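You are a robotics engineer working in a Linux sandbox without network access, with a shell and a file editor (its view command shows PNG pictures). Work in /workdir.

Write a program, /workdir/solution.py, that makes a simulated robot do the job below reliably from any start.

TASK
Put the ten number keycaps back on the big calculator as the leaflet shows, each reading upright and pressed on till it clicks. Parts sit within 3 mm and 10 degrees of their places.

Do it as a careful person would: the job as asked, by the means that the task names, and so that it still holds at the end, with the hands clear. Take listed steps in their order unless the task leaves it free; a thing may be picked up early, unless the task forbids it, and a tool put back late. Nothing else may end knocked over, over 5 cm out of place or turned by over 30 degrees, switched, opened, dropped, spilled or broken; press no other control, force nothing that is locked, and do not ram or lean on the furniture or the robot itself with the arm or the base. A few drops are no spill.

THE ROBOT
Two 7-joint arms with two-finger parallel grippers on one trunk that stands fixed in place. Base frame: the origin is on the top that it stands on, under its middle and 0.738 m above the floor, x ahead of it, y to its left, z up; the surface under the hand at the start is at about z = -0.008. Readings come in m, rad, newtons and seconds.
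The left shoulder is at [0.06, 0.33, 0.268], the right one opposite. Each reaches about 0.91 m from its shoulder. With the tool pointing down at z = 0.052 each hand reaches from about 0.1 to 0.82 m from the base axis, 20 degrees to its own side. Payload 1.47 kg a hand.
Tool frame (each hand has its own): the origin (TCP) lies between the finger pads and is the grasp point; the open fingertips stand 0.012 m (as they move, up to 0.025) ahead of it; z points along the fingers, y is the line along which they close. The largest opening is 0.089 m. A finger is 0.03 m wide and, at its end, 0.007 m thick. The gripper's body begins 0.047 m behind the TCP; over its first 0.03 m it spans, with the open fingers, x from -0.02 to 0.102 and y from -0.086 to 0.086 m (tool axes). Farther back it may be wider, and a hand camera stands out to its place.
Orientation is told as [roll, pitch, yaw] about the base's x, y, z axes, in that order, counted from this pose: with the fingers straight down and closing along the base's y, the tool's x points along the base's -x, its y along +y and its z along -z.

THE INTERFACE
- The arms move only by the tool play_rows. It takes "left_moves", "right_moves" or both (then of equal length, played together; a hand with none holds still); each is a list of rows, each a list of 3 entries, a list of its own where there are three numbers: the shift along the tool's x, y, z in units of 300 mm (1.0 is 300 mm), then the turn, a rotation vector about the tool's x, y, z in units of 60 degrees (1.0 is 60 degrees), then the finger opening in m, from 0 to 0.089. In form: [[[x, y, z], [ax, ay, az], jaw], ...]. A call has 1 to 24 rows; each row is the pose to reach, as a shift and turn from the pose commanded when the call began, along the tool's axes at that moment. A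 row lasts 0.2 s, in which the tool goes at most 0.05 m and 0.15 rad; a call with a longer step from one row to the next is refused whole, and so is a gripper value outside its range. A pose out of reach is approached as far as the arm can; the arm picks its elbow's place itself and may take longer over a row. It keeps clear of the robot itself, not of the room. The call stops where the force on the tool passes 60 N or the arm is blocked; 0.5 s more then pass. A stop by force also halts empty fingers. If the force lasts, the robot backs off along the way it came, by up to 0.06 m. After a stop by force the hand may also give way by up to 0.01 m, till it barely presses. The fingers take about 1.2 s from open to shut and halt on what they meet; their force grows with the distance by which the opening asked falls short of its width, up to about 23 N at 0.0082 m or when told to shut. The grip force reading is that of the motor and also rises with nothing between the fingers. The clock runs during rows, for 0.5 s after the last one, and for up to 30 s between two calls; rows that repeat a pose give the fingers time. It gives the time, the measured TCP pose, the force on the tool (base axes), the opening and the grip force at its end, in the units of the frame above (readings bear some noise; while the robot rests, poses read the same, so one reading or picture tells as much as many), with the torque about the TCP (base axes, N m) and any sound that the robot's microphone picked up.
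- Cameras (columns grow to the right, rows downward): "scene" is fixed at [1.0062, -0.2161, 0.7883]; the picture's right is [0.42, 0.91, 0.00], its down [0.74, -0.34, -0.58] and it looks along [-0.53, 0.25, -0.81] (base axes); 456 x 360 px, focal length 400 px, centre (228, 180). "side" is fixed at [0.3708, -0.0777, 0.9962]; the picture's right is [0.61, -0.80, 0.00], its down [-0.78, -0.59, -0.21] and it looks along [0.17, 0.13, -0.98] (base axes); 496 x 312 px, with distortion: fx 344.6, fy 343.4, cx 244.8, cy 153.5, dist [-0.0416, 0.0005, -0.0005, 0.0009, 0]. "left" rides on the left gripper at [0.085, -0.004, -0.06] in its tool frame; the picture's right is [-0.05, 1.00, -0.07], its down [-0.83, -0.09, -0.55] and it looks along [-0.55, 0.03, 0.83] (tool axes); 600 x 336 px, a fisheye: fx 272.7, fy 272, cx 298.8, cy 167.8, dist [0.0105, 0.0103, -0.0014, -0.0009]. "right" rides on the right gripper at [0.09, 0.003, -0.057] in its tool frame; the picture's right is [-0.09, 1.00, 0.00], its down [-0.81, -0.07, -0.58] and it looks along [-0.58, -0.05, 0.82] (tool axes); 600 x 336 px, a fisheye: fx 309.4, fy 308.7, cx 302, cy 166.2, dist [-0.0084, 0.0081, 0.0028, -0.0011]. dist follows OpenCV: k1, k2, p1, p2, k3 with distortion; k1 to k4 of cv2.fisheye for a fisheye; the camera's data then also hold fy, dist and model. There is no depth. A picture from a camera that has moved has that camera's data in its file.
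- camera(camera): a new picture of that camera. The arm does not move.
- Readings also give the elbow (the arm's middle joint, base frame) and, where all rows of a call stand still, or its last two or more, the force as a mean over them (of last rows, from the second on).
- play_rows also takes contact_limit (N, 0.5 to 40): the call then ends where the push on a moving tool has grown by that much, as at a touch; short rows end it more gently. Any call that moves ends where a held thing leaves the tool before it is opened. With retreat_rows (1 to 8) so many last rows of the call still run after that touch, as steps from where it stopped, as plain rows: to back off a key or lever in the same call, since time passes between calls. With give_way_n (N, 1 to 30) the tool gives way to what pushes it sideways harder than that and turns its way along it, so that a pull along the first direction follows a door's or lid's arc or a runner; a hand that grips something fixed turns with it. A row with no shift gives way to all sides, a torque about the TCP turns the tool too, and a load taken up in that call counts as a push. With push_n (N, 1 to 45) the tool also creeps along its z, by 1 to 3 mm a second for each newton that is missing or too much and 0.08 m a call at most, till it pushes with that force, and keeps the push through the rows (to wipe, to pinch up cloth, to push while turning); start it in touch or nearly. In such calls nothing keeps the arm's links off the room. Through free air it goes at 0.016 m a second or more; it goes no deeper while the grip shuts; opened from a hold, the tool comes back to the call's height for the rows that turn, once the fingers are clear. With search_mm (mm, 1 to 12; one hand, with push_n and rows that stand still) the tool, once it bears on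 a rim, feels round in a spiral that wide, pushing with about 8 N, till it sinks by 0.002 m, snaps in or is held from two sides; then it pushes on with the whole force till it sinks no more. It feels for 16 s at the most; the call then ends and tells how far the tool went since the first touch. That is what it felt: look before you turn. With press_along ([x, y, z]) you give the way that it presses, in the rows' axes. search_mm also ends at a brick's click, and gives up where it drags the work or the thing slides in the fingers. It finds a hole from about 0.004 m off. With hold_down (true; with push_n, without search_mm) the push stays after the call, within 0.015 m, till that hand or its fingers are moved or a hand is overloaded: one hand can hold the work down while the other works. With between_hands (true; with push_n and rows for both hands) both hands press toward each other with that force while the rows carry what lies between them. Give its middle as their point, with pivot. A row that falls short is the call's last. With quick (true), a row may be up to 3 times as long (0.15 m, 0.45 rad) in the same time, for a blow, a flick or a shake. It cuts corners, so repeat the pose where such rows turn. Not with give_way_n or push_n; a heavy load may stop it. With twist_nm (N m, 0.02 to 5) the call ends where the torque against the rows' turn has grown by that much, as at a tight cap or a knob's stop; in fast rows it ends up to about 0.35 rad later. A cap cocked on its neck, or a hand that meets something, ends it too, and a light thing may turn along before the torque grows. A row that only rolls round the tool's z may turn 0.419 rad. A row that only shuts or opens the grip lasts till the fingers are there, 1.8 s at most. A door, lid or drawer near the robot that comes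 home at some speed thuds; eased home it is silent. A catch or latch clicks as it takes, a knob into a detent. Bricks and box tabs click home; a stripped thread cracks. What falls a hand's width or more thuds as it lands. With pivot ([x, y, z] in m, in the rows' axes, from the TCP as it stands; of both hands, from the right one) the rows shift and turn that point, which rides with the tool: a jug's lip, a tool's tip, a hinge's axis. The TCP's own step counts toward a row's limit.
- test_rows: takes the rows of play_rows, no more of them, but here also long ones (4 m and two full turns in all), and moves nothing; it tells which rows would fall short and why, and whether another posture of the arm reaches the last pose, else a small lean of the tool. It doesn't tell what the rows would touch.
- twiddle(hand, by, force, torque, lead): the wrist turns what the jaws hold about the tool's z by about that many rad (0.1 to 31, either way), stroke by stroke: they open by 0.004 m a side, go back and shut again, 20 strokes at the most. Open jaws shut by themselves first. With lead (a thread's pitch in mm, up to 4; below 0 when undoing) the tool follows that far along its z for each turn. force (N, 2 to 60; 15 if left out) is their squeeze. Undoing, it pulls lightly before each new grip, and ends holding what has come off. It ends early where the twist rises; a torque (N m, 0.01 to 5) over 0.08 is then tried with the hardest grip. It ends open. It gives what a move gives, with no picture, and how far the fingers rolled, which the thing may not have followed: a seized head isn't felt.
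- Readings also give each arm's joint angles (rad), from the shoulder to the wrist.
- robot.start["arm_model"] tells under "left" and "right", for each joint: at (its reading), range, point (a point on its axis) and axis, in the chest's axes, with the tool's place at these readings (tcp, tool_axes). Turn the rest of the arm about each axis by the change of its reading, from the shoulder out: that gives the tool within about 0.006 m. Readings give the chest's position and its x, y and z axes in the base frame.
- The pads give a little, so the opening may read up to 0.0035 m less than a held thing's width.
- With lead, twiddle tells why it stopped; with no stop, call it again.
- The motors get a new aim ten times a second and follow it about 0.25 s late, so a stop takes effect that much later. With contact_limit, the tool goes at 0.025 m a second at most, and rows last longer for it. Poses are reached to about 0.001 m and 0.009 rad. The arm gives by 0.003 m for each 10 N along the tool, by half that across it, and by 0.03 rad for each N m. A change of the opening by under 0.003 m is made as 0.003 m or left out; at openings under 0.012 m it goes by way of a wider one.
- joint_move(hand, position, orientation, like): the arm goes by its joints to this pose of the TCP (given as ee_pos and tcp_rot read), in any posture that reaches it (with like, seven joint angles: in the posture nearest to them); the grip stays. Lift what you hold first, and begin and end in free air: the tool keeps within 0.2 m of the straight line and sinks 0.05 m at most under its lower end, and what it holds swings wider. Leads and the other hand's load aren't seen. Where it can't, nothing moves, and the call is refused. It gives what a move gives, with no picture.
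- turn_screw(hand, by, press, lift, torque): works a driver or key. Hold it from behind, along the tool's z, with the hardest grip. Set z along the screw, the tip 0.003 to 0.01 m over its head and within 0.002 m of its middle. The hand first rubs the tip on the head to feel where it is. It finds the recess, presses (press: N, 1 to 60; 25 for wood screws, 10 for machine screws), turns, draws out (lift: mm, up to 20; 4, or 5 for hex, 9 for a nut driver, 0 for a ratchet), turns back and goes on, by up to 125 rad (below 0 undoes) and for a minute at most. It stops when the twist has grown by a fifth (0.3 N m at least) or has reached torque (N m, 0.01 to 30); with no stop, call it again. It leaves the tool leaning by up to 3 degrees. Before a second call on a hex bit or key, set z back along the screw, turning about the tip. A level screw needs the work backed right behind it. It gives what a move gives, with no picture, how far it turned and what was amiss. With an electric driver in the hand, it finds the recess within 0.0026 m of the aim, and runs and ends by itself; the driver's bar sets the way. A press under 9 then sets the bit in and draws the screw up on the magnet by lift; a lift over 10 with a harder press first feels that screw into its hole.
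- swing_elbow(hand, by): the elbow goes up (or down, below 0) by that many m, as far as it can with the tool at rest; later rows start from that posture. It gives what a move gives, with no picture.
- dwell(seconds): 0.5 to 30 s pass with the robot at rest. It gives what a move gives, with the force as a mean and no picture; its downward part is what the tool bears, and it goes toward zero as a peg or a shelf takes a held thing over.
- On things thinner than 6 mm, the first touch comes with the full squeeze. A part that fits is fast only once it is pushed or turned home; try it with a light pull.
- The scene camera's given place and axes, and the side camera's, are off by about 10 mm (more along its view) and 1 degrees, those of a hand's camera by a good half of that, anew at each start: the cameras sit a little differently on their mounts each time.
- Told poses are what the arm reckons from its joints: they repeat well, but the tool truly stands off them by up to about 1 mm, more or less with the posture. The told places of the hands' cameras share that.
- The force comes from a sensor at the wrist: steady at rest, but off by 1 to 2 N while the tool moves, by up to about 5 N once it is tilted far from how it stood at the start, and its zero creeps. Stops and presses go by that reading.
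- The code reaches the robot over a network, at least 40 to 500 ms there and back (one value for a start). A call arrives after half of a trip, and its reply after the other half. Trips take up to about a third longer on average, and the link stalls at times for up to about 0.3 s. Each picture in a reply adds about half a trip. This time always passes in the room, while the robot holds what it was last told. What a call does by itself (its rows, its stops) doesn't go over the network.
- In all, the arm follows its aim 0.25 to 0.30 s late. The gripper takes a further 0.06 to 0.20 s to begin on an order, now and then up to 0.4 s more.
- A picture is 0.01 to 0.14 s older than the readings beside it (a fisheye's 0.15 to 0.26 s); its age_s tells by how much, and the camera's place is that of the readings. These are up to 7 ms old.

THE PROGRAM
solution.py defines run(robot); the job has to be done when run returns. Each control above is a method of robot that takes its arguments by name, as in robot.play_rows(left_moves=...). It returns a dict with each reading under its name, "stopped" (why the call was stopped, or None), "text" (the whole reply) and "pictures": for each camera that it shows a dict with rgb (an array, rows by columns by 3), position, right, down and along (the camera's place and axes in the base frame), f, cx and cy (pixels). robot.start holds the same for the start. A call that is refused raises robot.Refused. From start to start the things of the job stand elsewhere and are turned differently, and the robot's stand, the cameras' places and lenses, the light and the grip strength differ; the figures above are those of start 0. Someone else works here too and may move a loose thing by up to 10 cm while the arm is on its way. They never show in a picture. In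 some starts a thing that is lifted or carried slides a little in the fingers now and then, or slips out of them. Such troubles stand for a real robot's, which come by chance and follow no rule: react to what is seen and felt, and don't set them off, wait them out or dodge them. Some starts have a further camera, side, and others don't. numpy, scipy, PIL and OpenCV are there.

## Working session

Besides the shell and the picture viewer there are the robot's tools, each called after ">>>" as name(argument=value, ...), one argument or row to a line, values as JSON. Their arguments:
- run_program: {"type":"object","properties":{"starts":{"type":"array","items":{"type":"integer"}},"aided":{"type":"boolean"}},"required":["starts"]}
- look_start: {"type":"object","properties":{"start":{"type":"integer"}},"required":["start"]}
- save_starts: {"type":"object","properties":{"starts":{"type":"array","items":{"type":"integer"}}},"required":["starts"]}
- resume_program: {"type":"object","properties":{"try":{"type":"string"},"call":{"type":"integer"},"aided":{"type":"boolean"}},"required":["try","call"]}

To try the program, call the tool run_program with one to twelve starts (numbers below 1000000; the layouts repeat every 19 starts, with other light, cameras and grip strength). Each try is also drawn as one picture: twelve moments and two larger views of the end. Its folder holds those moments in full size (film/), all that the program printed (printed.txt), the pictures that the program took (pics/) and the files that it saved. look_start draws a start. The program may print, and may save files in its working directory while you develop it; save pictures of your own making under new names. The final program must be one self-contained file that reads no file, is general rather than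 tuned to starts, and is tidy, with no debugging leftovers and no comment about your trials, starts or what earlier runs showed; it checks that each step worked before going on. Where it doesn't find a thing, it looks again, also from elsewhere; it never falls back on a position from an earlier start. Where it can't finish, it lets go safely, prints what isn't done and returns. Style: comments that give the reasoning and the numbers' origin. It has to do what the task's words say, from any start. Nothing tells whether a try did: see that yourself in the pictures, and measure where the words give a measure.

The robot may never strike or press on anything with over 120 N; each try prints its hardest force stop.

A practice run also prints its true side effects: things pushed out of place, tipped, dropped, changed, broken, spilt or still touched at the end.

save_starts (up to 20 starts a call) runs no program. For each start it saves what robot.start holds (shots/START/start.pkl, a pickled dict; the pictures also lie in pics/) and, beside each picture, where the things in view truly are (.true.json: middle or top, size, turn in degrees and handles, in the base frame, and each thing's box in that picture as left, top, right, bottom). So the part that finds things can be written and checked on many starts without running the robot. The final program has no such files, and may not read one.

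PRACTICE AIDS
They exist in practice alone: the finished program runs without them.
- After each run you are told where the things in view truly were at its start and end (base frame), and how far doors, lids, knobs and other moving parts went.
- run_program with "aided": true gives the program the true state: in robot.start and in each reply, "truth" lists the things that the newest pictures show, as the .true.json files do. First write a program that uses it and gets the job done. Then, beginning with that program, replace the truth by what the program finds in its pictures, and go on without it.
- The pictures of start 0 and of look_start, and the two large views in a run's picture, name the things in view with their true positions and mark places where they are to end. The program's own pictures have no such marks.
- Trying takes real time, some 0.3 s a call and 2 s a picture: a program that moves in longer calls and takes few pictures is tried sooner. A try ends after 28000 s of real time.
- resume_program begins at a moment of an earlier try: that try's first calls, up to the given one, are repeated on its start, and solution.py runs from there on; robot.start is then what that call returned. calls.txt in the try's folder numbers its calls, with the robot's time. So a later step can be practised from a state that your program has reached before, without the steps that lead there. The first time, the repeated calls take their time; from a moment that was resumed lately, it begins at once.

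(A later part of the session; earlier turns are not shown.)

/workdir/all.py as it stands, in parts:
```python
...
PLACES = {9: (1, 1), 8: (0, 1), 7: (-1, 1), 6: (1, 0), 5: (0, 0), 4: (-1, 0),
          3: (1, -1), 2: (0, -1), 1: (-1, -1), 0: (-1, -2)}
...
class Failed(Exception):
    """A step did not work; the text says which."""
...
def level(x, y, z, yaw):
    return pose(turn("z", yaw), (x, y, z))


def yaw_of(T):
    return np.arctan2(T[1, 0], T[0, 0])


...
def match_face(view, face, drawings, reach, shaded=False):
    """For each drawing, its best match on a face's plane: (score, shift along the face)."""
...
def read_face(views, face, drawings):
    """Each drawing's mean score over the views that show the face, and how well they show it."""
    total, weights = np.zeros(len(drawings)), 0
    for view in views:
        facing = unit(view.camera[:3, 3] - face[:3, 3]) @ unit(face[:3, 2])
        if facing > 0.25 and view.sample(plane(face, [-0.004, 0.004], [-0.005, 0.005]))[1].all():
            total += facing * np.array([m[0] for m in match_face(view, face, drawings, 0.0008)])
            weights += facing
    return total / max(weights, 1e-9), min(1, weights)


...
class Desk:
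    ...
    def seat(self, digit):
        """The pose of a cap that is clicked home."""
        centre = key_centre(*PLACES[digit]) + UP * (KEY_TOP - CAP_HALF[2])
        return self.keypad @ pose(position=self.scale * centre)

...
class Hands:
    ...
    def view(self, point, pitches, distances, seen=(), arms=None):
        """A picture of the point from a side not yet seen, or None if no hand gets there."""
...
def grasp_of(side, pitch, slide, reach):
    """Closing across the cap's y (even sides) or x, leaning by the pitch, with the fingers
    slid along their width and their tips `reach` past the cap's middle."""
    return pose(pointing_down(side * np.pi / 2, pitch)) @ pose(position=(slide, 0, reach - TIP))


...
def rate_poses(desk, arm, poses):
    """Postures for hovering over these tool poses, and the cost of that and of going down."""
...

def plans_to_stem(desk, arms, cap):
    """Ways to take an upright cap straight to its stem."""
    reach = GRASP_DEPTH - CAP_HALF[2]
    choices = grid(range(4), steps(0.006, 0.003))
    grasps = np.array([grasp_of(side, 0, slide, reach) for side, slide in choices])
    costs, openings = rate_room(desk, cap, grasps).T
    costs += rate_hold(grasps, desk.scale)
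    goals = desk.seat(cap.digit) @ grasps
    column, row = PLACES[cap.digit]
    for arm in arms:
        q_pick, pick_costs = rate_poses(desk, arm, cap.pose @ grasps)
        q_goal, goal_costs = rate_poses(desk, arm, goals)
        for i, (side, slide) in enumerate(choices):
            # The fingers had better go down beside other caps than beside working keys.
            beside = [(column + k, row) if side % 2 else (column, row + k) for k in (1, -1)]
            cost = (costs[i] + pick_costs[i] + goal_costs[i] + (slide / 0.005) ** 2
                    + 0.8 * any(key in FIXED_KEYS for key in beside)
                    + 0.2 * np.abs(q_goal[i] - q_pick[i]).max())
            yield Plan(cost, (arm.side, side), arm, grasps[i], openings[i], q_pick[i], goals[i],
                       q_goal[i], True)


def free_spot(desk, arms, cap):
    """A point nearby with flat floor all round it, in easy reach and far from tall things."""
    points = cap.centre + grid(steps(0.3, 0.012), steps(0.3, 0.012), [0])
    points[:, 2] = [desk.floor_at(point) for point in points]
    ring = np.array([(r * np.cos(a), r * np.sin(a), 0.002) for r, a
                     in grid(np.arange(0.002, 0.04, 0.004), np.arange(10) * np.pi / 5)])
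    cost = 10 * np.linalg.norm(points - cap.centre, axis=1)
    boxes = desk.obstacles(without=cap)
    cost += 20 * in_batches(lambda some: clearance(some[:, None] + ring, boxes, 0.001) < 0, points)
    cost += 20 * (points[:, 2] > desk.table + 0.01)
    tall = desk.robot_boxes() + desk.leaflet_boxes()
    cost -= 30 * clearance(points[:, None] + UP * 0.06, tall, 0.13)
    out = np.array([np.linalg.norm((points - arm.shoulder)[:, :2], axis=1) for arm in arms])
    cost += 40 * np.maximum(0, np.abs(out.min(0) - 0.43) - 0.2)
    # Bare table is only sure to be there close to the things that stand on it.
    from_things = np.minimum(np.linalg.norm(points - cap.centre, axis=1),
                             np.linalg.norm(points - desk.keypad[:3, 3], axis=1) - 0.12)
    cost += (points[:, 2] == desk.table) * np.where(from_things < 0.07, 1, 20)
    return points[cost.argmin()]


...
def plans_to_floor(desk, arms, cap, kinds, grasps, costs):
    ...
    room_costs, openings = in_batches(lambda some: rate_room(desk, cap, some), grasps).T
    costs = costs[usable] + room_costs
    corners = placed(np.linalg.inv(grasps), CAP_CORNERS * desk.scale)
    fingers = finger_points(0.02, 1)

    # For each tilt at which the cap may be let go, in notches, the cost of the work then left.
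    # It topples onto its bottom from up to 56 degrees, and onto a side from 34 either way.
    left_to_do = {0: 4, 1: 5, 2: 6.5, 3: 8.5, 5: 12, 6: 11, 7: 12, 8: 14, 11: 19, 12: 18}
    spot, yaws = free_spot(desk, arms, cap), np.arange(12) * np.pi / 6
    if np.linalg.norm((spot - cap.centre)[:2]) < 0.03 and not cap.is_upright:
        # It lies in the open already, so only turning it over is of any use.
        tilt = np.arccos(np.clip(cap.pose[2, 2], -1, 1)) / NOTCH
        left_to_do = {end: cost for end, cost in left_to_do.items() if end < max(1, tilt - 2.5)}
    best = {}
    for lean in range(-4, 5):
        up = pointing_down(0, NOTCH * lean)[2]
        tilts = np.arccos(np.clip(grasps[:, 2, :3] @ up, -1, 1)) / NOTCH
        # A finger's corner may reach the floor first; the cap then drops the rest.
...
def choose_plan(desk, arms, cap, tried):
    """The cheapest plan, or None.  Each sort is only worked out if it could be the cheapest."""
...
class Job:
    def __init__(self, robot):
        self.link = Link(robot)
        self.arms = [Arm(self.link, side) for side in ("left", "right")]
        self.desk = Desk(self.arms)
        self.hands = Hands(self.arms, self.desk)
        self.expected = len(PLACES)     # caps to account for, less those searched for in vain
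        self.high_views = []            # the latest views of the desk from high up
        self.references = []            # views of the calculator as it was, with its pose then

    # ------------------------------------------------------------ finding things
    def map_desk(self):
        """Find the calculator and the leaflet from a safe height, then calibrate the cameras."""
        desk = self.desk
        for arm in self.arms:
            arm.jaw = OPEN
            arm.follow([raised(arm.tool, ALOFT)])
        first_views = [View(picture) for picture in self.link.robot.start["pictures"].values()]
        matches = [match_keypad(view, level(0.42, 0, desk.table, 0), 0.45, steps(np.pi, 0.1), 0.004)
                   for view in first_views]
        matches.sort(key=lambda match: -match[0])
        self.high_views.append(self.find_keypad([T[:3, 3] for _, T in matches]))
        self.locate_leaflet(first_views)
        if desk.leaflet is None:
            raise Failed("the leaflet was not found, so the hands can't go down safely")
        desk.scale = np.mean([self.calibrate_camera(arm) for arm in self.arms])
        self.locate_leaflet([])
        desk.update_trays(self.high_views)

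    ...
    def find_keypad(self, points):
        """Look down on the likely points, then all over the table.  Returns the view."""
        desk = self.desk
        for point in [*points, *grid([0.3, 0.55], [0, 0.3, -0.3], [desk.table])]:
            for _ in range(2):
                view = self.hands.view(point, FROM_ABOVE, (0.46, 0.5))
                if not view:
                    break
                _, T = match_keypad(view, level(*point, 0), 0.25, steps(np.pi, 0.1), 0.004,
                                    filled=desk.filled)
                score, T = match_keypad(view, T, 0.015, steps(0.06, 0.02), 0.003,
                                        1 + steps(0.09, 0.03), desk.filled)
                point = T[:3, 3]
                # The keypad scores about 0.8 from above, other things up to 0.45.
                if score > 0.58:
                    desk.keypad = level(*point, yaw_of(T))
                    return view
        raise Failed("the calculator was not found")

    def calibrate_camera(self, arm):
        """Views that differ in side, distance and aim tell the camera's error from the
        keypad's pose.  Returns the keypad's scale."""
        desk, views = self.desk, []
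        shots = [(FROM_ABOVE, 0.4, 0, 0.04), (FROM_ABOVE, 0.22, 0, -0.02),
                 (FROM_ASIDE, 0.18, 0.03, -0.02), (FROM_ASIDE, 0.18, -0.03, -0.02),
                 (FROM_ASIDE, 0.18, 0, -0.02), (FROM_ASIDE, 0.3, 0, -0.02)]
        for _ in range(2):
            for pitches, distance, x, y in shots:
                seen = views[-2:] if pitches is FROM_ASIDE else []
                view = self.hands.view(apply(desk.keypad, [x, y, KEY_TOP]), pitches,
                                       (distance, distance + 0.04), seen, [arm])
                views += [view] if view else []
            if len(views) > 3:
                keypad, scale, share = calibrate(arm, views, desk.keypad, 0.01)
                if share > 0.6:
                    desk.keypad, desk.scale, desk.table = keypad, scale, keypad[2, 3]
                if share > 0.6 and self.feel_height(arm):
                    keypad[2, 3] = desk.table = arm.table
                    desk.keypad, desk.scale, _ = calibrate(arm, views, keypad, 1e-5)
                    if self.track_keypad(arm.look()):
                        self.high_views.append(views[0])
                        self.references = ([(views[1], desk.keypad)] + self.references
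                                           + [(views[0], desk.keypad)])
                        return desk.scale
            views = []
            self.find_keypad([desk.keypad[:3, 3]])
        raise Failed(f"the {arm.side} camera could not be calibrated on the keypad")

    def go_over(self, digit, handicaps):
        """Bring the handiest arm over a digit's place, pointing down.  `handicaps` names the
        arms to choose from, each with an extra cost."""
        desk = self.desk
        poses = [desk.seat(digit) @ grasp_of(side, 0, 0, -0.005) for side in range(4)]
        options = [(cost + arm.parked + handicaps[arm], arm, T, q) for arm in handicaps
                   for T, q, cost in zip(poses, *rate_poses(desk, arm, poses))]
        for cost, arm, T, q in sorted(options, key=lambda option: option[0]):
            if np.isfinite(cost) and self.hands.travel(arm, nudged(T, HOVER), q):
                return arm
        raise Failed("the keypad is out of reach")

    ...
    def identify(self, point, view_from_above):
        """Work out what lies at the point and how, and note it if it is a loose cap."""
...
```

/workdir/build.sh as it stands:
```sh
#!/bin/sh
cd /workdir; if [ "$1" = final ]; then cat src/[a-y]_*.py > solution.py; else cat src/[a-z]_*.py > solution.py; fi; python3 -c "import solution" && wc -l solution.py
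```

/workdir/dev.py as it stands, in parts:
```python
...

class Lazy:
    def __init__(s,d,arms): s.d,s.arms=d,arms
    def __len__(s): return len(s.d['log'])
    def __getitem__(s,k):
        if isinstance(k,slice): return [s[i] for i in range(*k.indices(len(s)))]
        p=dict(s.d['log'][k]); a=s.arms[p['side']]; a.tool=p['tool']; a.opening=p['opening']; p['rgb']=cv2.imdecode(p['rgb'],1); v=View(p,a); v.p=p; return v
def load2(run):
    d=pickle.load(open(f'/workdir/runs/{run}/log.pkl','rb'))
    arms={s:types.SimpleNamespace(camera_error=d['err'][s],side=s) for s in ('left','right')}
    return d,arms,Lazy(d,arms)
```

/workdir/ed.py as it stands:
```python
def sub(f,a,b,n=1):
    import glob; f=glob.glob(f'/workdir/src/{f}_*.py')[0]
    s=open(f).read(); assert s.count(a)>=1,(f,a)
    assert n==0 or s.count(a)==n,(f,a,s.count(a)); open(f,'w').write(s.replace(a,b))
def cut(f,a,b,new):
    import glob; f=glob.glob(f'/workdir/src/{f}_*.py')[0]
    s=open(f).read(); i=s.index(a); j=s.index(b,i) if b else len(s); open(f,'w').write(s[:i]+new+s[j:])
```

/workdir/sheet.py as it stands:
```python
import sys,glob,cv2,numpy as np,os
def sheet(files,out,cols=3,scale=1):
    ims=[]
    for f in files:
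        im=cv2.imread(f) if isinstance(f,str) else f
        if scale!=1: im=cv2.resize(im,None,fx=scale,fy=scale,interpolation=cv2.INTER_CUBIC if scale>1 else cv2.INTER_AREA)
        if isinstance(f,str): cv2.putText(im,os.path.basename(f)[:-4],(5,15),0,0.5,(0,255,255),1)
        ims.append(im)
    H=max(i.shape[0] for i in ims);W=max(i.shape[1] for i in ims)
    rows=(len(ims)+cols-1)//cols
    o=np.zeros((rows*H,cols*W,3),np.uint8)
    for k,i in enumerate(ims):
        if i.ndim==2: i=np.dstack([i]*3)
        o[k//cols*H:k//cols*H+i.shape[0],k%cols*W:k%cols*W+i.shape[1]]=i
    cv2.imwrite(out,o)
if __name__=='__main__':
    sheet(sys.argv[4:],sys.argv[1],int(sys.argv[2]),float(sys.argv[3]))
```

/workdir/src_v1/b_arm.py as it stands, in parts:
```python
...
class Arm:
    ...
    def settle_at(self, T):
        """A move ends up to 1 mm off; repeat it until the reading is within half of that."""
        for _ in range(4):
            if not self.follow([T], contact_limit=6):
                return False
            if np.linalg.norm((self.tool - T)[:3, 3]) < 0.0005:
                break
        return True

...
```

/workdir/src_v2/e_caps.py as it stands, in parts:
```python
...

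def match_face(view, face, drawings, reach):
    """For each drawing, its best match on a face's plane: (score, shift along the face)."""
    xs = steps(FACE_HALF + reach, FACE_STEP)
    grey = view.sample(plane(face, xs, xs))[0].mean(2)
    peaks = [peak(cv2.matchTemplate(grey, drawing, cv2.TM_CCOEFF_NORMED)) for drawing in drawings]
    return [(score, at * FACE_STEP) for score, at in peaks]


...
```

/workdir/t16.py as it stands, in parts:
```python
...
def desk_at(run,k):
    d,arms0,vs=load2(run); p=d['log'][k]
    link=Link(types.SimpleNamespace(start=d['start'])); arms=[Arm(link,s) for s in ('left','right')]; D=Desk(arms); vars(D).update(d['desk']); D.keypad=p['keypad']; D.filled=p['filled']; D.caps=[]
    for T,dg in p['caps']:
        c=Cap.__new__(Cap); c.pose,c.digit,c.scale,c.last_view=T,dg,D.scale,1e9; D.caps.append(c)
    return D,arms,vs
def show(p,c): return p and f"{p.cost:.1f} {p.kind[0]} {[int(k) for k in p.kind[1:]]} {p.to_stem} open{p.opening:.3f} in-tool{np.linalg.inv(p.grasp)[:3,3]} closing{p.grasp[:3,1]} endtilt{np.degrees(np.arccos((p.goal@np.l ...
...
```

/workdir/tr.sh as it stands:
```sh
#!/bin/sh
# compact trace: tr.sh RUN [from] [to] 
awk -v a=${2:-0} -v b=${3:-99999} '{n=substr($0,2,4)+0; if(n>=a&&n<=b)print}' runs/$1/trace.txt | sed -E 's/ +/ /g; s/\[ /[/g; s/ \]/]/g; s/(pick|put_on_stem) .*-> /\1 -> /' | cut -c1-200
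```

View /workdir/runs/031_start1000/film.png

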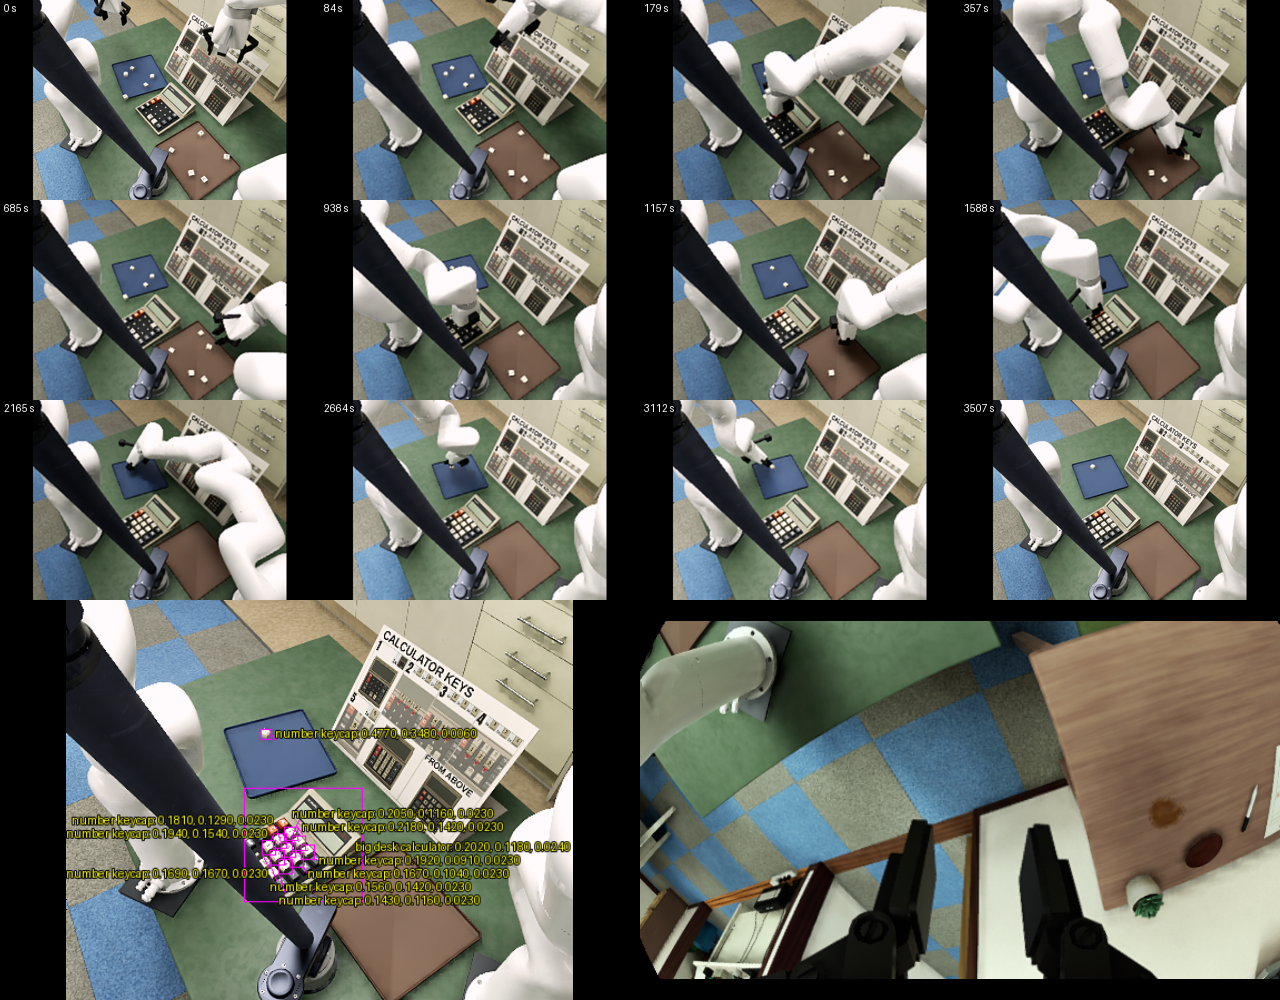

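```bash
cd /workdir && cat > t36.py <<'EOF'
from t16 import *
D,arms,vs=desk_at('031_start1000',100)
D.caps=[];D.trays=[]
D.leaflet=level(1.5,0,0,-np.pi/2); D.keypad=level(1.2,0,D.table,-np.pi/2)
xs=np.arange(0.08,0.66,0.03); ys=np.arange(0.45,-0.31,-0.03)
for arm in arms:
    print(arm.side); print('     ',' '.join(f'{y*100:3.0f}' for y in ys))
    for x in xs[::-1]:
        poses=[level(x,y,D.table+0.028,np.radians(-100))@grasp_of(s,0,0,0.002) for y in ys for s in range(4)]
        c=rate_poses(D,arm,poses)[1].reshape(-1,4).min(1)
        print(f'{x:5.2f}',' '.join('  .' if np.isinf(v) else f'{v:3.0f}' for v in c))
EOF
python3 t36.py
```

```text
left
       45  42  39  36  33  30  27  24  21  18  15  12   9   6   3   0  -3  -6  -9 -12 -15 -18 -21 -24 -27 -30
 0.65   0   0   0   0   0   0   0   0   0   0   0   0   0   0   0   0   0   1   .   .   .   .   .   .   .   .
 0.62   0   0   0   0   0   0   0   0   0   0   0   0   0   0   0   0   0   0   1   .   .   .   .   .   .   .
 0.59   0   0   0   0   0   0   0   0   0   0   0   0   0   0   0   0   0   0   1   1   .   .   .   .   .   .
 0.56   0   0   0   0   0   0   0   0   0   0   0   0   0   0   0   0   0   0   0   1   1   .   .   .   .   .
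 0.53   0   0   0   0   0   0   0   0   0   0   0   0   0   0   0   0   0   0   0   1   1   2   .   .   .   .
 0.50   0   0   0   0   0   0   0   0   0   0   0   0   0   0   0   0   0   0   0   1   1   2   2   .   .   .
 0.47   0   0   0   0   0   0   0   0   0   0   0   0   0   0   0   0   0   0   0   1   1   1   2   3   .   .
 0.44   0   0   0   0   0   0   0   0   0   0   0   0   0   0   0   0   0   0   0   1   1   1   2   2   3   .
 0.41   0   0   0   0   0   0   0   0   0   0   0   0   0   0   0   0   0   0   0   1   1   1   2   2   3   .
 0.38   0   0   0   0   0   0   0   0   0   0   0   0   0   0   0   0   0   0   0   1   1   1   2   2   3   3
 0.35   0   0   0   0   0   0   0   0   0   0   0   0   0   0   0   0   0   0   0   1   1   1   2   2   2   3
 0.32   0   0   0   0   0   0   0   0   0   0   0   0   0   0   0   0   0   0   0   1   1   1   2   2   2   3
 0.29   0   0   1   1   1   1   1   0   0   0   0   0   0   0   0   0   0   0   0   1   1   1   2   2   2   3
 0.26   1   1   2   3   .   3   2   1   1   0   0   0   0   0   0   0   0   0   0   1   1   1   2   2   3   4
 0.23   2   .   .   .   .   .   .   .   2   1   0   0   0   0   0   0   0   0   0   1   1   1   2   4   6   7
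 0.20   .   .   .   .   .   .   .   .   .   2   2   0   0   0   0   0   0   0   0   1   1   3   5   7   9  11
 0.17   .   .   .   .   .   .   .   .   .   .   2   1   0   0   1   1   1   1   1   1   2   5   7   9  15   .
 0.14   .   .   .   .   .   .   .   .   .   .   .   1   1   1   1   1   1   1   1   1   4   7  10   .   .   .
 0.11   .   .   .   .   .   .   .   .   .   .   .   2   3   7   .   .   .   .   4   3   4   7  11   .   .   .
 0.08   .   .   .   .   .   .   .   .   .   .   .   3   5   .   .   .   .   .   6   6   5   8   .   .   .   .
right
       45  42  39  36  33  30  27  24  21  18  15  12   9   6   3   0  -3  -6  -9 -12 -15 -18 -21 -24 -27 -30
 0.65   .   .   .   .   .   .   .   .   .   .   .   .   .   1   0   0   0   0   0   0   0   0   0   0   0   0
 0.62   .   .   .   .   .   .   .   .   .   .   .   .   1   0   0   0   0   0   0   0   0   0   0   0   0   0
 0.59   .   .   .   .   .   .   .   .   .   .   .   1   1   0   0   0   0   0   0   0   0   0   0   0   0   0
 0.56   .   .   .   .   .   .   .   .   .   .   1   1   0   0   0   0   0   0   0   0   0   0   0   0   0   0
 0.53   .   .   .   .   .   .   .   .   .   2   1   1   0   0   0   0   0   0   0   0   0   0   0   0   0   0
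 0.50   .   .   .   .   .   .   .   .   2   2   1   1   0   0   0   0   0   0   0   0   0   0   0   0   0   0
 0.47   .   .   .   .   .   .   .   3   2   1   1   1   0   0   0   0   0   0   0   0   0   0   0   0   0   0
 0.44   .   .   .   .   .   .   3   2   2   1   1   1   0   0   0   0   0   0   0   0   0   0   0   0   0   0
 0.41   .   .   .   .   .   .   3   2   2   1   1   1   0   0   0   0   0   0   0   0   0   0   0   0   0   0
 0.38   .   .   .   .   .   3   3   2   2   1   1   1   0   0   0   0   0   0   0   0   0   0   0   0   0   0
 0.35   .   .   .   .   .   3   2   2   2   1   1   1   0   0   0   0   0   0   0   0   0   0   0   0   0   0
 0.32   .   .   .   .   4   3   2   2   2   1   1   1   0   0   0   0   0   0   0   0   0   0   0   0   0   0
 0.29   .   .   .   .   3   3   2   2   2   1   1   1   0   0   0   0   0   0   0   0   0   0   0   0   1   1
 0.26   .   .   .   .   4   3   2   2   2   1   1   1   0   0   0   0   0   0   0   0   0   0   1   1   2   3
 0.23   .   .   .   9   7   6   5   5   3   1   1   1   0   0   0   0   0   0   0   0   0   1   2   .   .   .
 0.20   .   .   .  12  10   9   8   8   5   2   1   1   0   0   0   0   0   0   0   0   1   2   .   .   .   .
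 0.17   .   .   .   .   .   .  19  10   7   4   1   1   0   0   1   1   1   1   0   1   2   .   .   .   .   .
 0.14   .   .   .   .   .   .   .   .   9   6   3   2   1   1   1   1   1   1   1   1   .   .   .   .   .   .
 0.11   .   .   .   .   .   .   .   .  15   8   5   3   3   7   .   .   .   .   2   2   .   .   .   .   .   .
 0.08   .   .   .   .   .   .   .   .   .   9   6   5   5   .   .   .   .   .   6   4   .   .   .   .   .   .
```

```bash
cd /workdir && cp -r src src_v5 && cat > /tmp/e1.py <<'EOF'
import sys; sys.path.insert(0,'/workdir')
from ed import *
# 1: calibration retry
sub('i','''        desk, views = self.desk, []
        shots =''','''        desk = self.desk
        shots =''')
sub('i','''        for _ in range(2):
            for pitches, distance, x, y in shots:''','''        for _ in range(4):
            views = []
            for pitches, distance, x, y in shots:''')
sub('i','''            views = []
            self.find_keypad([desk.keypad[:3, 3]])
        raise Failed(f"the {arm.side}''','''            # If the calculator was moved between the views, none of them is of any use.
            arm.camera_error = np.zeros(6)
            self.high_views = [self.find_keypad([desk.keypad[:3, 3]])]
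        raise Failed(f"the {arm.side}''')
# 2: views from both arms
sub('e','''    total, weights = np.zeros(len(drawings)), 0
''','''    total, weights = np.zeros(len(drawings)), 0
    # Each arm is off by up to a millimetre in its own way, so views from both agree less well.
    reach = 0.0008 if len({view.arm for view in views}) == 1 else 0.002
''')
sub('e','match_face(view, face, drawings, 0.0008)','match_face(view, face, drawings, reach)')
# 3: hand-over
sub('h','''def plans_to_stem(desk''','''def rate_seat(desk, arm, digit):
    """Tool poses at a digit's place, one for each side, with their postures and costs."""
    poses = [desk.seat(digit) @ grasp_of(side, 0, 0, -0.005) for side in range(4)]
    return poses, *rate_poses(desk, arm, poses)


def plans_to_stem(desk''')
sub('h','''def free_spot(desk, arms, cap):
    """A point nearby with flat floor all round it, in easy reach and far from tall things."""''',
'''def free_spot(desk, arms, cap, seat_costs):
    """A point nearby with flat floor all round it, far from tall things, and in easy reach both
    of the nearer arm and of one that gets to the cap's stem."""''')
sub('h','''    cost += 40 * np.maximum(0, np.abs(out.min(0) - 0.43) - 0.2)
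''','''    awkward = 40 * np.maximum(0, np.abs(out - 0.43) - 0.2)
    cost += np.choose(out.argmin(0), awkward) + (awkward + seat_costs[:, None]).min(0)
''')
sub('h','''    spot, yaws = free_spot(desk, arms, cap), np.arange(12) * np.pi / 6
''','''    digit = 5 if cap.digit is None else cap.digit           # the middle one stands in for any
    seat_costs = np.array([rate_seat(desk, arm, digit)[2].min() for arm in arms])
    costs += seat_costs.min()
    spot, yaws = free_spot(desk, arms, cap, seat_costs), np.arange(12) * np.pi / 6
''')
sub('i','''        desk = self.desk
        poses = [desk.seat(digit) @ grasp_of(side, 0, 0, -0.005) for side in range(4)]
        options = [(cost + arm.parked + handicaps[arm], arm, T, q) for arm in handicaps
                   for T, q, cost in zip(poses, *rate_poses(desk, arm, poses))]
''','''        options = [(cost + arm.parked + handicaps[arm], arm, T, q) for arm in handicaps
                   for T, q, cost in zip(*rate_seat(self.desk, arm, digit))]
''')
EOF
python3 /tmp/e1.py && sed -i "s/arms={s:types.SimpleNamespace(camera_error=d\['err'\]\[s\],side=s)/arms={s:_NS(camera_error=d['err'][s],side=s)/; s/^class Lazy:/class _NS:\n    def __init__(s,**k): vars(s).update(k)\nclass Lazy:/" dev.py && ./build.sh && sh tr.sh 031_start1000 | grep -n "choose_plan" | sed -n '9,16p'; sh tr.sh 031_start2001 | grep -E "identify|find_face_up" | sed -n '1,40p'
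```

```text
1973 solution.py
450:[517 945s v 85] choose_plan -> Plan(1.9 right [0] stem=True open34 in-tool[-0. 0. 22.6] goal[181. 128. 46.] lean0 q7 -1.8>0.2) 
491:[554 1015s v 89] choose_plan -> Plan(2.3 left [2] stem=True open34 in-tool[0. -0. 22.6] goal[195. 154. 46.] lean0 q7 1.7>-0.6) 
530:[589 1076s v 93] choose_plan -> Plan(7.1 right [2, -1] stem=False open34 in-tool[4. -0. 23.] goal[223. -101. 30.] lean-15 q7 0.3>0.3) 
561:[625 1143s v 98] choose_plan -> Plan(3.0 right [1] stem=True open34 in-tool[-0. -0. 22.6] goal[144. 117. 46.] lean0 q7 2.0>-1.3) 
600:[660 1202s v102] choose_plan -> Plan(12.8 left [3, -1] stem=False open34 in-tool[4. 0. 23.] goal[223. -91. 30.] lean-15 q7 0.4>0.1) 
609:[665 1216s v102] choose_plan -> Plan(14.6 right [22, 2, 0] stem=False open36 in-tool[-12. -0.2 21.6] goal[223. -89. 32.] lean30 q7 -2.5>-2.3) 
630:[687 1264s v106] choose_plan -> Plan(12.0 right [3] stem=True open34 in-tool[-6. 0. 22.6] goal[162. 139. 46.] lean0 q7 1.9>1.8) 
665:[727 1350s v112] choose_plan -> Plan(13.6 left [3] stem=True open34 in-tool[-6. 0. 22.6] goal[162. 139. 46.] lean0 q7 0.8>1.1) 
[83 146s v 19] find_face_up -> Cap(9 0.96 sup0.74 m0.94 at[341.7 416.5 7.8] tilt0 yaw-142) 
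[88 153s v 20] identify [0.342 0.416 0.012] view -> Cap(9 0.95 sup0.72 m0.92 at[341.6 416.3 7.4] tilt0 yaw-142) 
[93 160s v 21] find_face_up -> Cap(6 0.97 sup0.71 m0.91 at[409.1 357.8 7.8] tilt0 yaw-130) 
[98 167s v 22] identify [0.408 0.358 0.012] view -> Cap(6 0.95 sup0.68 m0.89 at[409. 357.6 7.] tilt0 yaw-130) 
[103 174s v 23] find_face_up -> Cap(1 0.98 sup0.72 m0.93 at[465.8 232.3 7.8] tilt0 yaw75) 
[108 180s v 24] identify [0.465 0.232 0.012] view -> Cap(1 0.98 sup0.64 m0.85 at[465.8 232.1 7.3] tilt0 yaw75) 
[113 187s v 25] find_face_up -> Cap(4 0.98 sup0.66 m0.87 at[320.3 291.6 7.8] tilt0 yaw34) 
[118 194s v 26] identify [0.32 0.292 0.012] view -> Cap(4 0.97 sup0.69 m0.90 at[320.3 291.5 7.2] tilt0 yaw34) 
[123 201s v 27] find_face_up -> Cap(0 0.97 sup0.68 m0.89 at[387.7 430.9 7.8] tilt0 yaw25) 
[128 208s v 28] identify [0.387 0.431 0.012] view -> Cap(0 0.98 sup0.69 m0.91 at[387.7 430.7 7.2] tilt0 yaw25) 
[136 220s v 30] find_face_up -> Cap(7 0.98 sup0.64 m0.85 at[239.8 -72.4 7.8] tilt0 yaw-150) 
[141 227s v 31] identify [0.239 -0.072 0.012] view -> Cap(7 0.98 sup0.68 m0.89 at[239.8 -72.6 6.8] tilt0 yaw-150) 
[146 236s v 32] find_face_up -> Cap(5 0.98 sup0.68 m0.90 at[368.7 -89.1 7.8] tilt0 yaw-72) 
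[151 244s v 33] identify [0.369 -0.088 0.012] view -> Cap(5 0.98 sup0.65 m0.86 at[368.8 -89.2 6.9] tilt0 yaw-71) 
[156 251s v 34] find_face_up -> Cap(2 0.97 sup0.69 m0.90 at[208.7 -199.6 7.8] tilt0 yaw4) 
[162 263s v 35] identify [0.208 -0.199 0.012] view -> Cap(2 0.97 sup0.69 m0.90 at[208.1 -199.9 6.3] tilt0 yaw5) 
[167 270s v 36] find_face_up -> Cap(3 0.96 sup0.76 m0.96 at[238.9 -254.1 7.8] tilt0 yaw162) 
[183 300s v 39] identify [0.238 -0.254 0.012] view -> None 
[188 312s v 40] find_face_up -> Cap(8 0.98 sup0.73 m0.94 at[317.7 -217.1 7.8] tilt0 yaw-77) 
[193 319s v 41] identify [0.317 -0.216 0.012] view -> Cap(8 0.96 sup0.64 m0.84 at[317.7 -217.1 7.8] tilt0 yaw-76) 
[494 782s v 81] find_face_up -> Cap(3 0.95 sup0.76 m0.96 at[238.9 -253.8 7.8] tilt0 yaw162) 
[510 812s v 84] identify [0.238 -0.253 0.012] view -> None 
[526 847s v 88] find_face_up -> Cap(None 0.62 sup0.17 m0.20 at[325.2 88.1 28.6] tilt0 yaw165) 
[541 871s v 91] identify [0.323 0.075 0.031] view -> None 
[546 882s v 92] find_face_up -> Cap(8 0.97 sup0.74 m0.95 at[340.6 84.4 28.6] tilt0 yaw-105) 
[551 889s v 93] identify [0.337 0.1 0.031] view -> None 
[560 904s v 95] find_face_up -> Cap(5 0.96 sup0.64 m0.84 at[313.9 92.7 28.6] tilt0 yaw-104) 
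[565 910s v 96] identify [0.329 0.098 0.031] view -> None 
[570 916s v 97] find_face_up -> Cap(None 0.41 sup0.26 m0.19 at[369.6 87.1 28.6] tilt0 yaw161) 
[585 935s v100] identify [0.358 0.083 0.031] view -> None 
[593 952s v102] find_face_up -> Cap(None 0.55 sup0.16 m0.16 at[321.3 59.5 28.6] tilt0 yaw-13) 
[608 971s v105] identify [0.325 0.073 0.031] view -> None 
[613 981s v106] find_face_up -> Cap(None 0.62 sup0.24 m0.28 at[323.6 90. 28.6] tilt0 yaw-13) 
[628 1002s v109] identify [0.334 0.101 0.031] view -> None 
[637 1023s v111] find_face_up -> Cap(None 0.62 sup0.29 m0.33 at[327.5 87.3 28.6] tilt0 yaw-13) 
[652 1048s v114] identify [0.331 0.102 0.031] view -> None 
[657 1058s v115] find_face_up -> Cap(None 0.62 sup0.19 m0.22 at[328.2 87.7 28.6] tilt0 yaw165) 
[672 1081s v118] identify [0.326 0.073 0.031] view -> None 
[709 1148s v128] find_face_up -> Cap(3 0.96 sup0.76 m0.97 at[238.6 -253.9 7.8] tilt0 yaw162) 
[725 1179s v131] identify [0.239 -0.253 0.012] view -> None 
```

```bash
cd /workdir && cat > t37.py <<'EOF'
from t16 import *
# identify offline with mixed views
for k0,k1,pt in [(35,39,(0.238,-0.254,0.012)),(80,84,(0.238,-0.253,0.012)),(127,131,(0.239,-0.253,0.012))]:
    D,arms,vs=desk_at('031_start2001',k0)
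    J=Job.__new__(Job); J.desk=D; V=vs[k0:k1]; it=iter(V[1:]); print([v.p['side'] for v in V])
    J.hands=types.SimpleNamespace(view=lambda *a,**k: next(it,None))
    c=J.identify(np.array(pt),V[0]); print(c and (c.digit,c.scores.max(),c.support,c.merit,c.centre,np.degrees(yaw_of(c.pose))))
# hand-over
for k in (92,97,101,105,111,118,125,140,200):
    D,arms,vs=desk_at('031_start1000',k)
    dg=[d for d in PLACES if d not in D.filled][0]
    cs=[c for c in D.caps if c.digit==dg]
    if not cs: print(k,dg,'no cap'); continue
    c=cs[0]; t=time.time(); p=choose_plan(D,arms,c,Counter())
    print(k,dg,c.centre,[round(rate_seat(D,a,dg)[2].min(),1) for a in arms],show(p,c),p and p.goal[:3,3],round(time.time()-t,1))
EOF
python3 t37.py; sh tr.sh 031_start1000 660 790 | grep -vE "look|set_jaw|^\[[0-9]+ [0-9]+s v ?[0-9]+\] T" | cut -c1-170
```

```text
['left', 'right', 'right', 'right']
(3, np.float64(0.9660932877675092), np.float64(0.5062829590961183), np.float64(0.7143296029798729), array([ 0.239, -0.254,  0.008]), np.float64(161.58693869882853))
['left', 'right', 'right', 'right']
(3, np.float64(0.9262468508499675), np.float64(0.4790976843797542), np.float64(0.6672211098047379), array([ 0.238, -0.255,  0.009]), np.float64(160.79119068529278))
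['left', 'right', 'right', 'right']
(3, np.float64(0.9551836269784193), np.float64(0.5069537393854877), np.float64(0.7095455528746973), array([ 0.239, -0.254,  0.008]), np.float64(162.28148801822869))
92 4 no cap
97 3 no cap
101 3 no cap
105 2 no cap
111 2 no cap
118 1 no cap
125 1 no cap
140 0 [0.467 0.345 0.007] [np.float64(inf), np.float64(5.7)] 10.2 left [2, 0] False open0.034 in-tool[ 0.    -0.     0.023] closing[-0. -1.  0.] endtilt0 [0.408 0.213 0.03 ] 1.4
200 0 [0.472 0.352 0.006] [np.float64(inf), np.float64(5.7)] 10.5 left [2, 0] False open0.034 in-tool[ 0.    -0.     0.023] closing[-0. -1.  0.] endtilt0 [0.4   0.219 0.03 ] 1.4
[660 1202s v102] press right 3 -> True 
[660 1202s v102] fit 3 -> True 
[660 1202s v102] take_stock () -> None 
[660 1202s v102] sits_on_stem Cap(2 0.93 sup0.56 m0.75 at[78.6 -113.4 7.] tilt0 yaw-146) 2 -> False 
[660 1202s v102] choose_plan -> Plan(12.8 left [3, -1] stem=False open34 in-tool[4. 0. 23.] goal[223. -91. 30.] lean-15 q7 0.4>0.1) 
[662 1210s v102] transfer -> True right T[220. -680. 380.]y31.0[-1.1 -0.3 -0. 1.9 -0. 1.5 -1.7]
[662 1210s v102] REFUSED joint_move it found no way there; nothing moved left [0.086 -0.124 0.13] [1.43 0.24 0.02 2.01 0.13 1.13 0.42]
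[664 1214s v102] REACH left hand ou row 1 (row 1: the arm would meet the other arm; short by 0.021 m and 0.0 rad)
[665 1216s v102] DESCENT FAILED T[85.6 -123.6 68.8]y-55.6 False
[665 1216s v102] transfer -> False left T[85.6 -123.6 68.8]y-55.6[1.4 0.2 0.1 1.9 0.1 1.3 0.5]
[665 1216s v102] move_cap Cap(2 0.93 sup0.56 m0.75 at[78.6 -113.4 7.] tilt0 yaw-146) Plan(12.8 left [3, -1] stem=False open34 in-tool[4. 0. 23.] goal[223. -91. 30.] lean-
[665 1216s v102] take_stock ([0.076 -0.11 0.138],[0.079 -0.113 0.007]) -> None 
[665 1216s v102] sits_on_stem Cap(2 0.93 sup0.56 m0.75 at[78.6 -113.4 7.] tilt0 yaw-146) 2 -> False 
[665 1216s v102] choose_plan -> Plan(14.6 right [22, 2, 0] stem=False open36 in-tool[-12. -0.2 21.6] goal[223. -89. 32.] lean30 q7 -2.5>-2.3) 
[666 1224s v102] transfer -> True left T[220. 680. 380.]y-31.0[-1.1 -0.3 -0. 1.9 -0. 1.5 -1.7]
[668 1230s v102] transfer -> True right T[96.4 -123.4 66.3]y150.0[0.5 -0.6 0.5 3.1 1. 1. -2.4]
[671 1231s v103] REACH right hand o row 1 (row 1: the arm would meet the robot's body; short by 0.022 m and 0.017 rad)
[671 1233s v103] pick -> False 
[674 1237s v103] let_go right 0.0361 -> None 
[674 1237s v103] move_cap Cap(2 0.93 sup0.56 m0.75 at[78.6 -113.4 7.] tilt0 yaw-146) Plan(14.6 right [22, 2, 0] stem=False open36 in-tool[-12. -0.2 21.6] goal[223. -89. 3
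[676 1240s v103] transfer -> True right T[178.1 -122.3 320.1]y150.0[0.6 -0.7 -0. 2.4 0.5 1.7 -2.1]
[680 1250s v104] transfer -> True right T[111.7 -105.7 74.6]y180.0[0.9 -0.2 0. 2.8 0.6 1. -2.6]
[682 1251s v105] find_face_up -> Cap(2 0.99 sup0.74 m0.96 at[79. -112.6 6.8] tilt0 yaw-146) 
[685 1262s v105] transfer -> True right T[124. -96.6 98.5]y30.0[1.2 -0.4 0. 2.8 0.2 0.9 0.5]
[687 1264s v106] identify [0.08 -0.114 0.011] view -> Cap(2 0.96 sup0.64 m0.85 at[79.1 -112.7 7.1] tilt0 yaw-147) 
[687 1264s v106] inspect_spot [0.078 -0.113 0.011] -> Cap(2 0.96 sup0.64 m0.85 at[79.1 -112.7 7.1] tilt0 yaw-147) 
[687 1264s v106] take_stock ([0.086 -0.116 0.045],[0.079 -0.113 0.007]) -> None 
[687 1264s v106] sits_on_stem Cap(2 0.96 sup0.64 m0.85 at[79.1 -112.7 7.1] tilt0 yaw-147) 2 -> False 
[687 1264s v106] choose_plan -> Plan(12.0 right [3] stem=True open34 in-tool[-6. 0. 22.6] goal[162. 139. 46.] lean0 q7 1.9>1.8) 
[690 1276s v106] transfer -> True right T[82.3 -117.8 69.7]y-56.7[1. -0.7 0.6 3.1 0.6 0.8 2.1]
[694 1283s v107] touch right [0. -0. -0.024] -> True T[82. -117.3 24.3]y-55.3 F[0. 0. 1.] w34.0
[700 1292s v107] pick -> True 
[703 1295s v108] lift right [0.1 -0.3 0.3] -> True T[81.7 -118.4 34.4]y-55.2 F[0.1 -0.2 0.1] w20.4
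[703 1295s v108] find_held -> T[0.3 6.4 22.6]y90.0 
[705 1302s v108] carry -> True T[162.5 139.6 165.3]y-27.6 F[-0.1 -0.3 0.] w20.4
[707 1303s v109] find_held -> T[-0.1 7.9 22.6]y90.0 
[707 1303s v109] put_on_stem -> False 
[709 1309s v109] carry -> True T[81.3 -118.8 166.3]y-55.4 F[-0.1 -0.2 0.3] w20.4
[711 1317s v109] touch right [-0. -0. -0.008] -> True T[82.6 -117.8 28.3]y-55.4 F[0.2 0. 0.8] w20.4
[714 1321s v109] let_go right 0.0340 -> None 
[714 1321s v109] lay_down right T[81.9 -118.7 29.6]y-55.3 [1.164 -0.461 0.494 3.135 0.489 0.464 2.135] T[0. 6. 22.6]y90.0 0.0340 -> True 
[714 1321s v109] move_cap Cap(2 0.96 sup0.64 m0.85 at[79.1 -112.7 7.1] tilt0 yaw-147) Plan(12.0 right [3] stem=True open34 in-tool[-6. 0. 22.6] goal[162. 139. 46.] lean0 
[716 1324s v109] transfer -> True right T[122.6 -127.6 320.1]y-0.0[1.7 -1. 0.1 2.6 -0.5 1.6 1.8]
[720 1336s v110] transfer -> True right T[112.3 -104.7 74.6]y180.0[0.9 -0.2 0. 2.8 0.6 1. -2.6]
[722 1337s v111] find_face_up -> Cap(2 0.98 sup0.72 m0.94 at[79.2 -112.6 6.8] tilt0 yaw-146) 
[725 1349s v111] transfer -> True right T[123.9 -95.5 98.5]y30.0[1.2 -0.4 0. 2.8 0.2 0.9 0.5]
[727 1350s v112] identify [0.08 -0.113 0.011] view -> Cap(2 0.96 sup0.68 m0.89 at[78.9 -112.4 7.] tilt0 yaw-146) 
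[727 1350s v112] inspect_spot [0.079 -0.112 0.011] -> Cap(2 0.96 sup0.68 m0.89 at[78.9 -112.4 7.] tilt0 yaw-146) 
[727 1350s v112] take_stock ([0.082 -0.119 0.004],[0.079 -0.113 0.007]) -> None 
[727 1350s v112] sits_on_stem Cap(2 0.96 sup0.68 m0.89 at[78.9 -112.4 7.] tilt0 yaw-146) 2 -> False 
[727 1350s v112] choose_plan -> Plan(13.6 left [3] stem=True open34 in-tool[-6. 0. 22.6] goal[162. 139. 46.] lean0 q7 0.8>1.1) 
[729 1357s v112] transfer -> True right T[220. -680. 380.]y31.0[-1.1 -0.3 -0. 1.9 -0. 1.5 -1.7]
[731 1365s v112] transfer -> True left T[82.3 -117.4 69.6]y-56.3[0.7 0.3 0.8 2.3 -0.3 0.7 0.8]
[735 1372s v113] touch left [0. 0. -0.024] -> True T[82.4 -118.4 24.5]y-55.4 F[-0.5 0.4 0.] w34.0
[741 1382s v113] pick -> True 
[744 1385s v114] lift left [-0.7 -0.1 -0.7] -> True T[81.5 -118.1 34.1]y-55.4 F[-0.6 0.7 -0.4] w20.4
[744 1385s v114] find_held -> T[-0.1 6. 22.6]y90.0 
[746 1391s v114] carry -> True T[161.3 139.4 81.3]y-27.9 F[-0.8 0.5 -0.5] w20.4
[748 1392s v115] find_held -> T[0.1 6.2 22.6]y90.0 
[748 1392s v115] track_keypad view -> True T[180.3 128.3 -3.3]y-117.7 share 0.90
[750 1396s v115] touch left [-0. -0. -0.009] 6 -> True T[162.1 138. 51.]y-27.4 F[-0.8 0.3 -0.1] w20.4
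[755 1404s v115] let_go left 0.0229 -> None 
[755 1404s v115] put_on_stem -> True 
[755 1404s v115] move_cap Cap(2 0.96 sup0.68 m0.89 at[78.9 -112.4 7.] tilt0 yaw-146) Plan(13.6 left [3] stem=True open34 in-tool[-6. 0. 22.6] goal[162. 139. 46.] lean0 q7
[757 1405s v116] track_keypad view -> True T[180.2 128.2 -3.3]y-117.6 share 0.83
[757 1405s v116] sits_on_stem Cap(2 0.93 sup0.61 m0.76 at[156.1 140.9 25.6] tilt2 yaw-120) 2 -> True 
[757 1405s v116] shows_on_stem view 2 -> True 
[760 1412s v116] touch left [-0. -0. -0.013] -> True T[155.8 140.9 55.7]y-27.4 F[-0.6 0.1 0.6] w0.0
[760 1412s v116] touch_place left 2 0.0342 -> 0.0015 
[762 1413s v116] HEARD snap
[764 1417s v116] press left 2 -> True 
[764 1417s v116] fit 2 -> True 
[764 1417s v116] take_stock () -> None 
[764 1417s v116] sits_on_stem Cap(1 0.97 sup0.65 m0.86 at[393. 228.7 7.4] tilt0 yaw71) 1 -> False 
[764 1417s v116] choose_plan -> Plan(4.5 left [2, 0] stem=False open34 in-tool[0. -0. 23.] goal[393. 228. 30.] lean0 q7 1.5>1.3) 
[767 1425s v116] transfer -> True left T[393. 228.7 70.4]y70.9[0.3 -0.1 0. 2.7 0. 0.6 1.5]
[777 1440s v117] pick -> True 
[780 1442s v118] lift left [-0.9 0.2 -0.2] -> True T[393.3 228.8 35.5]y70.1 F[-0.2 0.7 -0.3] w19.2
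[781 1445s v118] carry -> True T[393.9 228.6 36.7]y59.9 F[1.1 0.3 2.2] w16.0
[785 1451s v118] let_go left 0.0340 -> None 
[785 1451s v118] lay_down left T[393.4 228.4 29.9]y60.0 [0.295 -0.12 -0. 2.671 0. 0.591 1.343] T[0. 0. 23.]y-0.0 -> True 
[785 1451s v118] move_cap Cap(1 0.97 sup0.65 m0.86 at[393. 228.7 7.4] tilt0 yaw71) Plan(4.5 left [2, 0] stem=False open34 in-tool[0. -0. 23.] goal[393. 228. 30.] lean0 q7
[787 1454s v118] transfer -> True left T[370.6 212.3 315.7]y30.0[0.6 -0.7 0. 2.5 -0.6 1.2 1.4]
```

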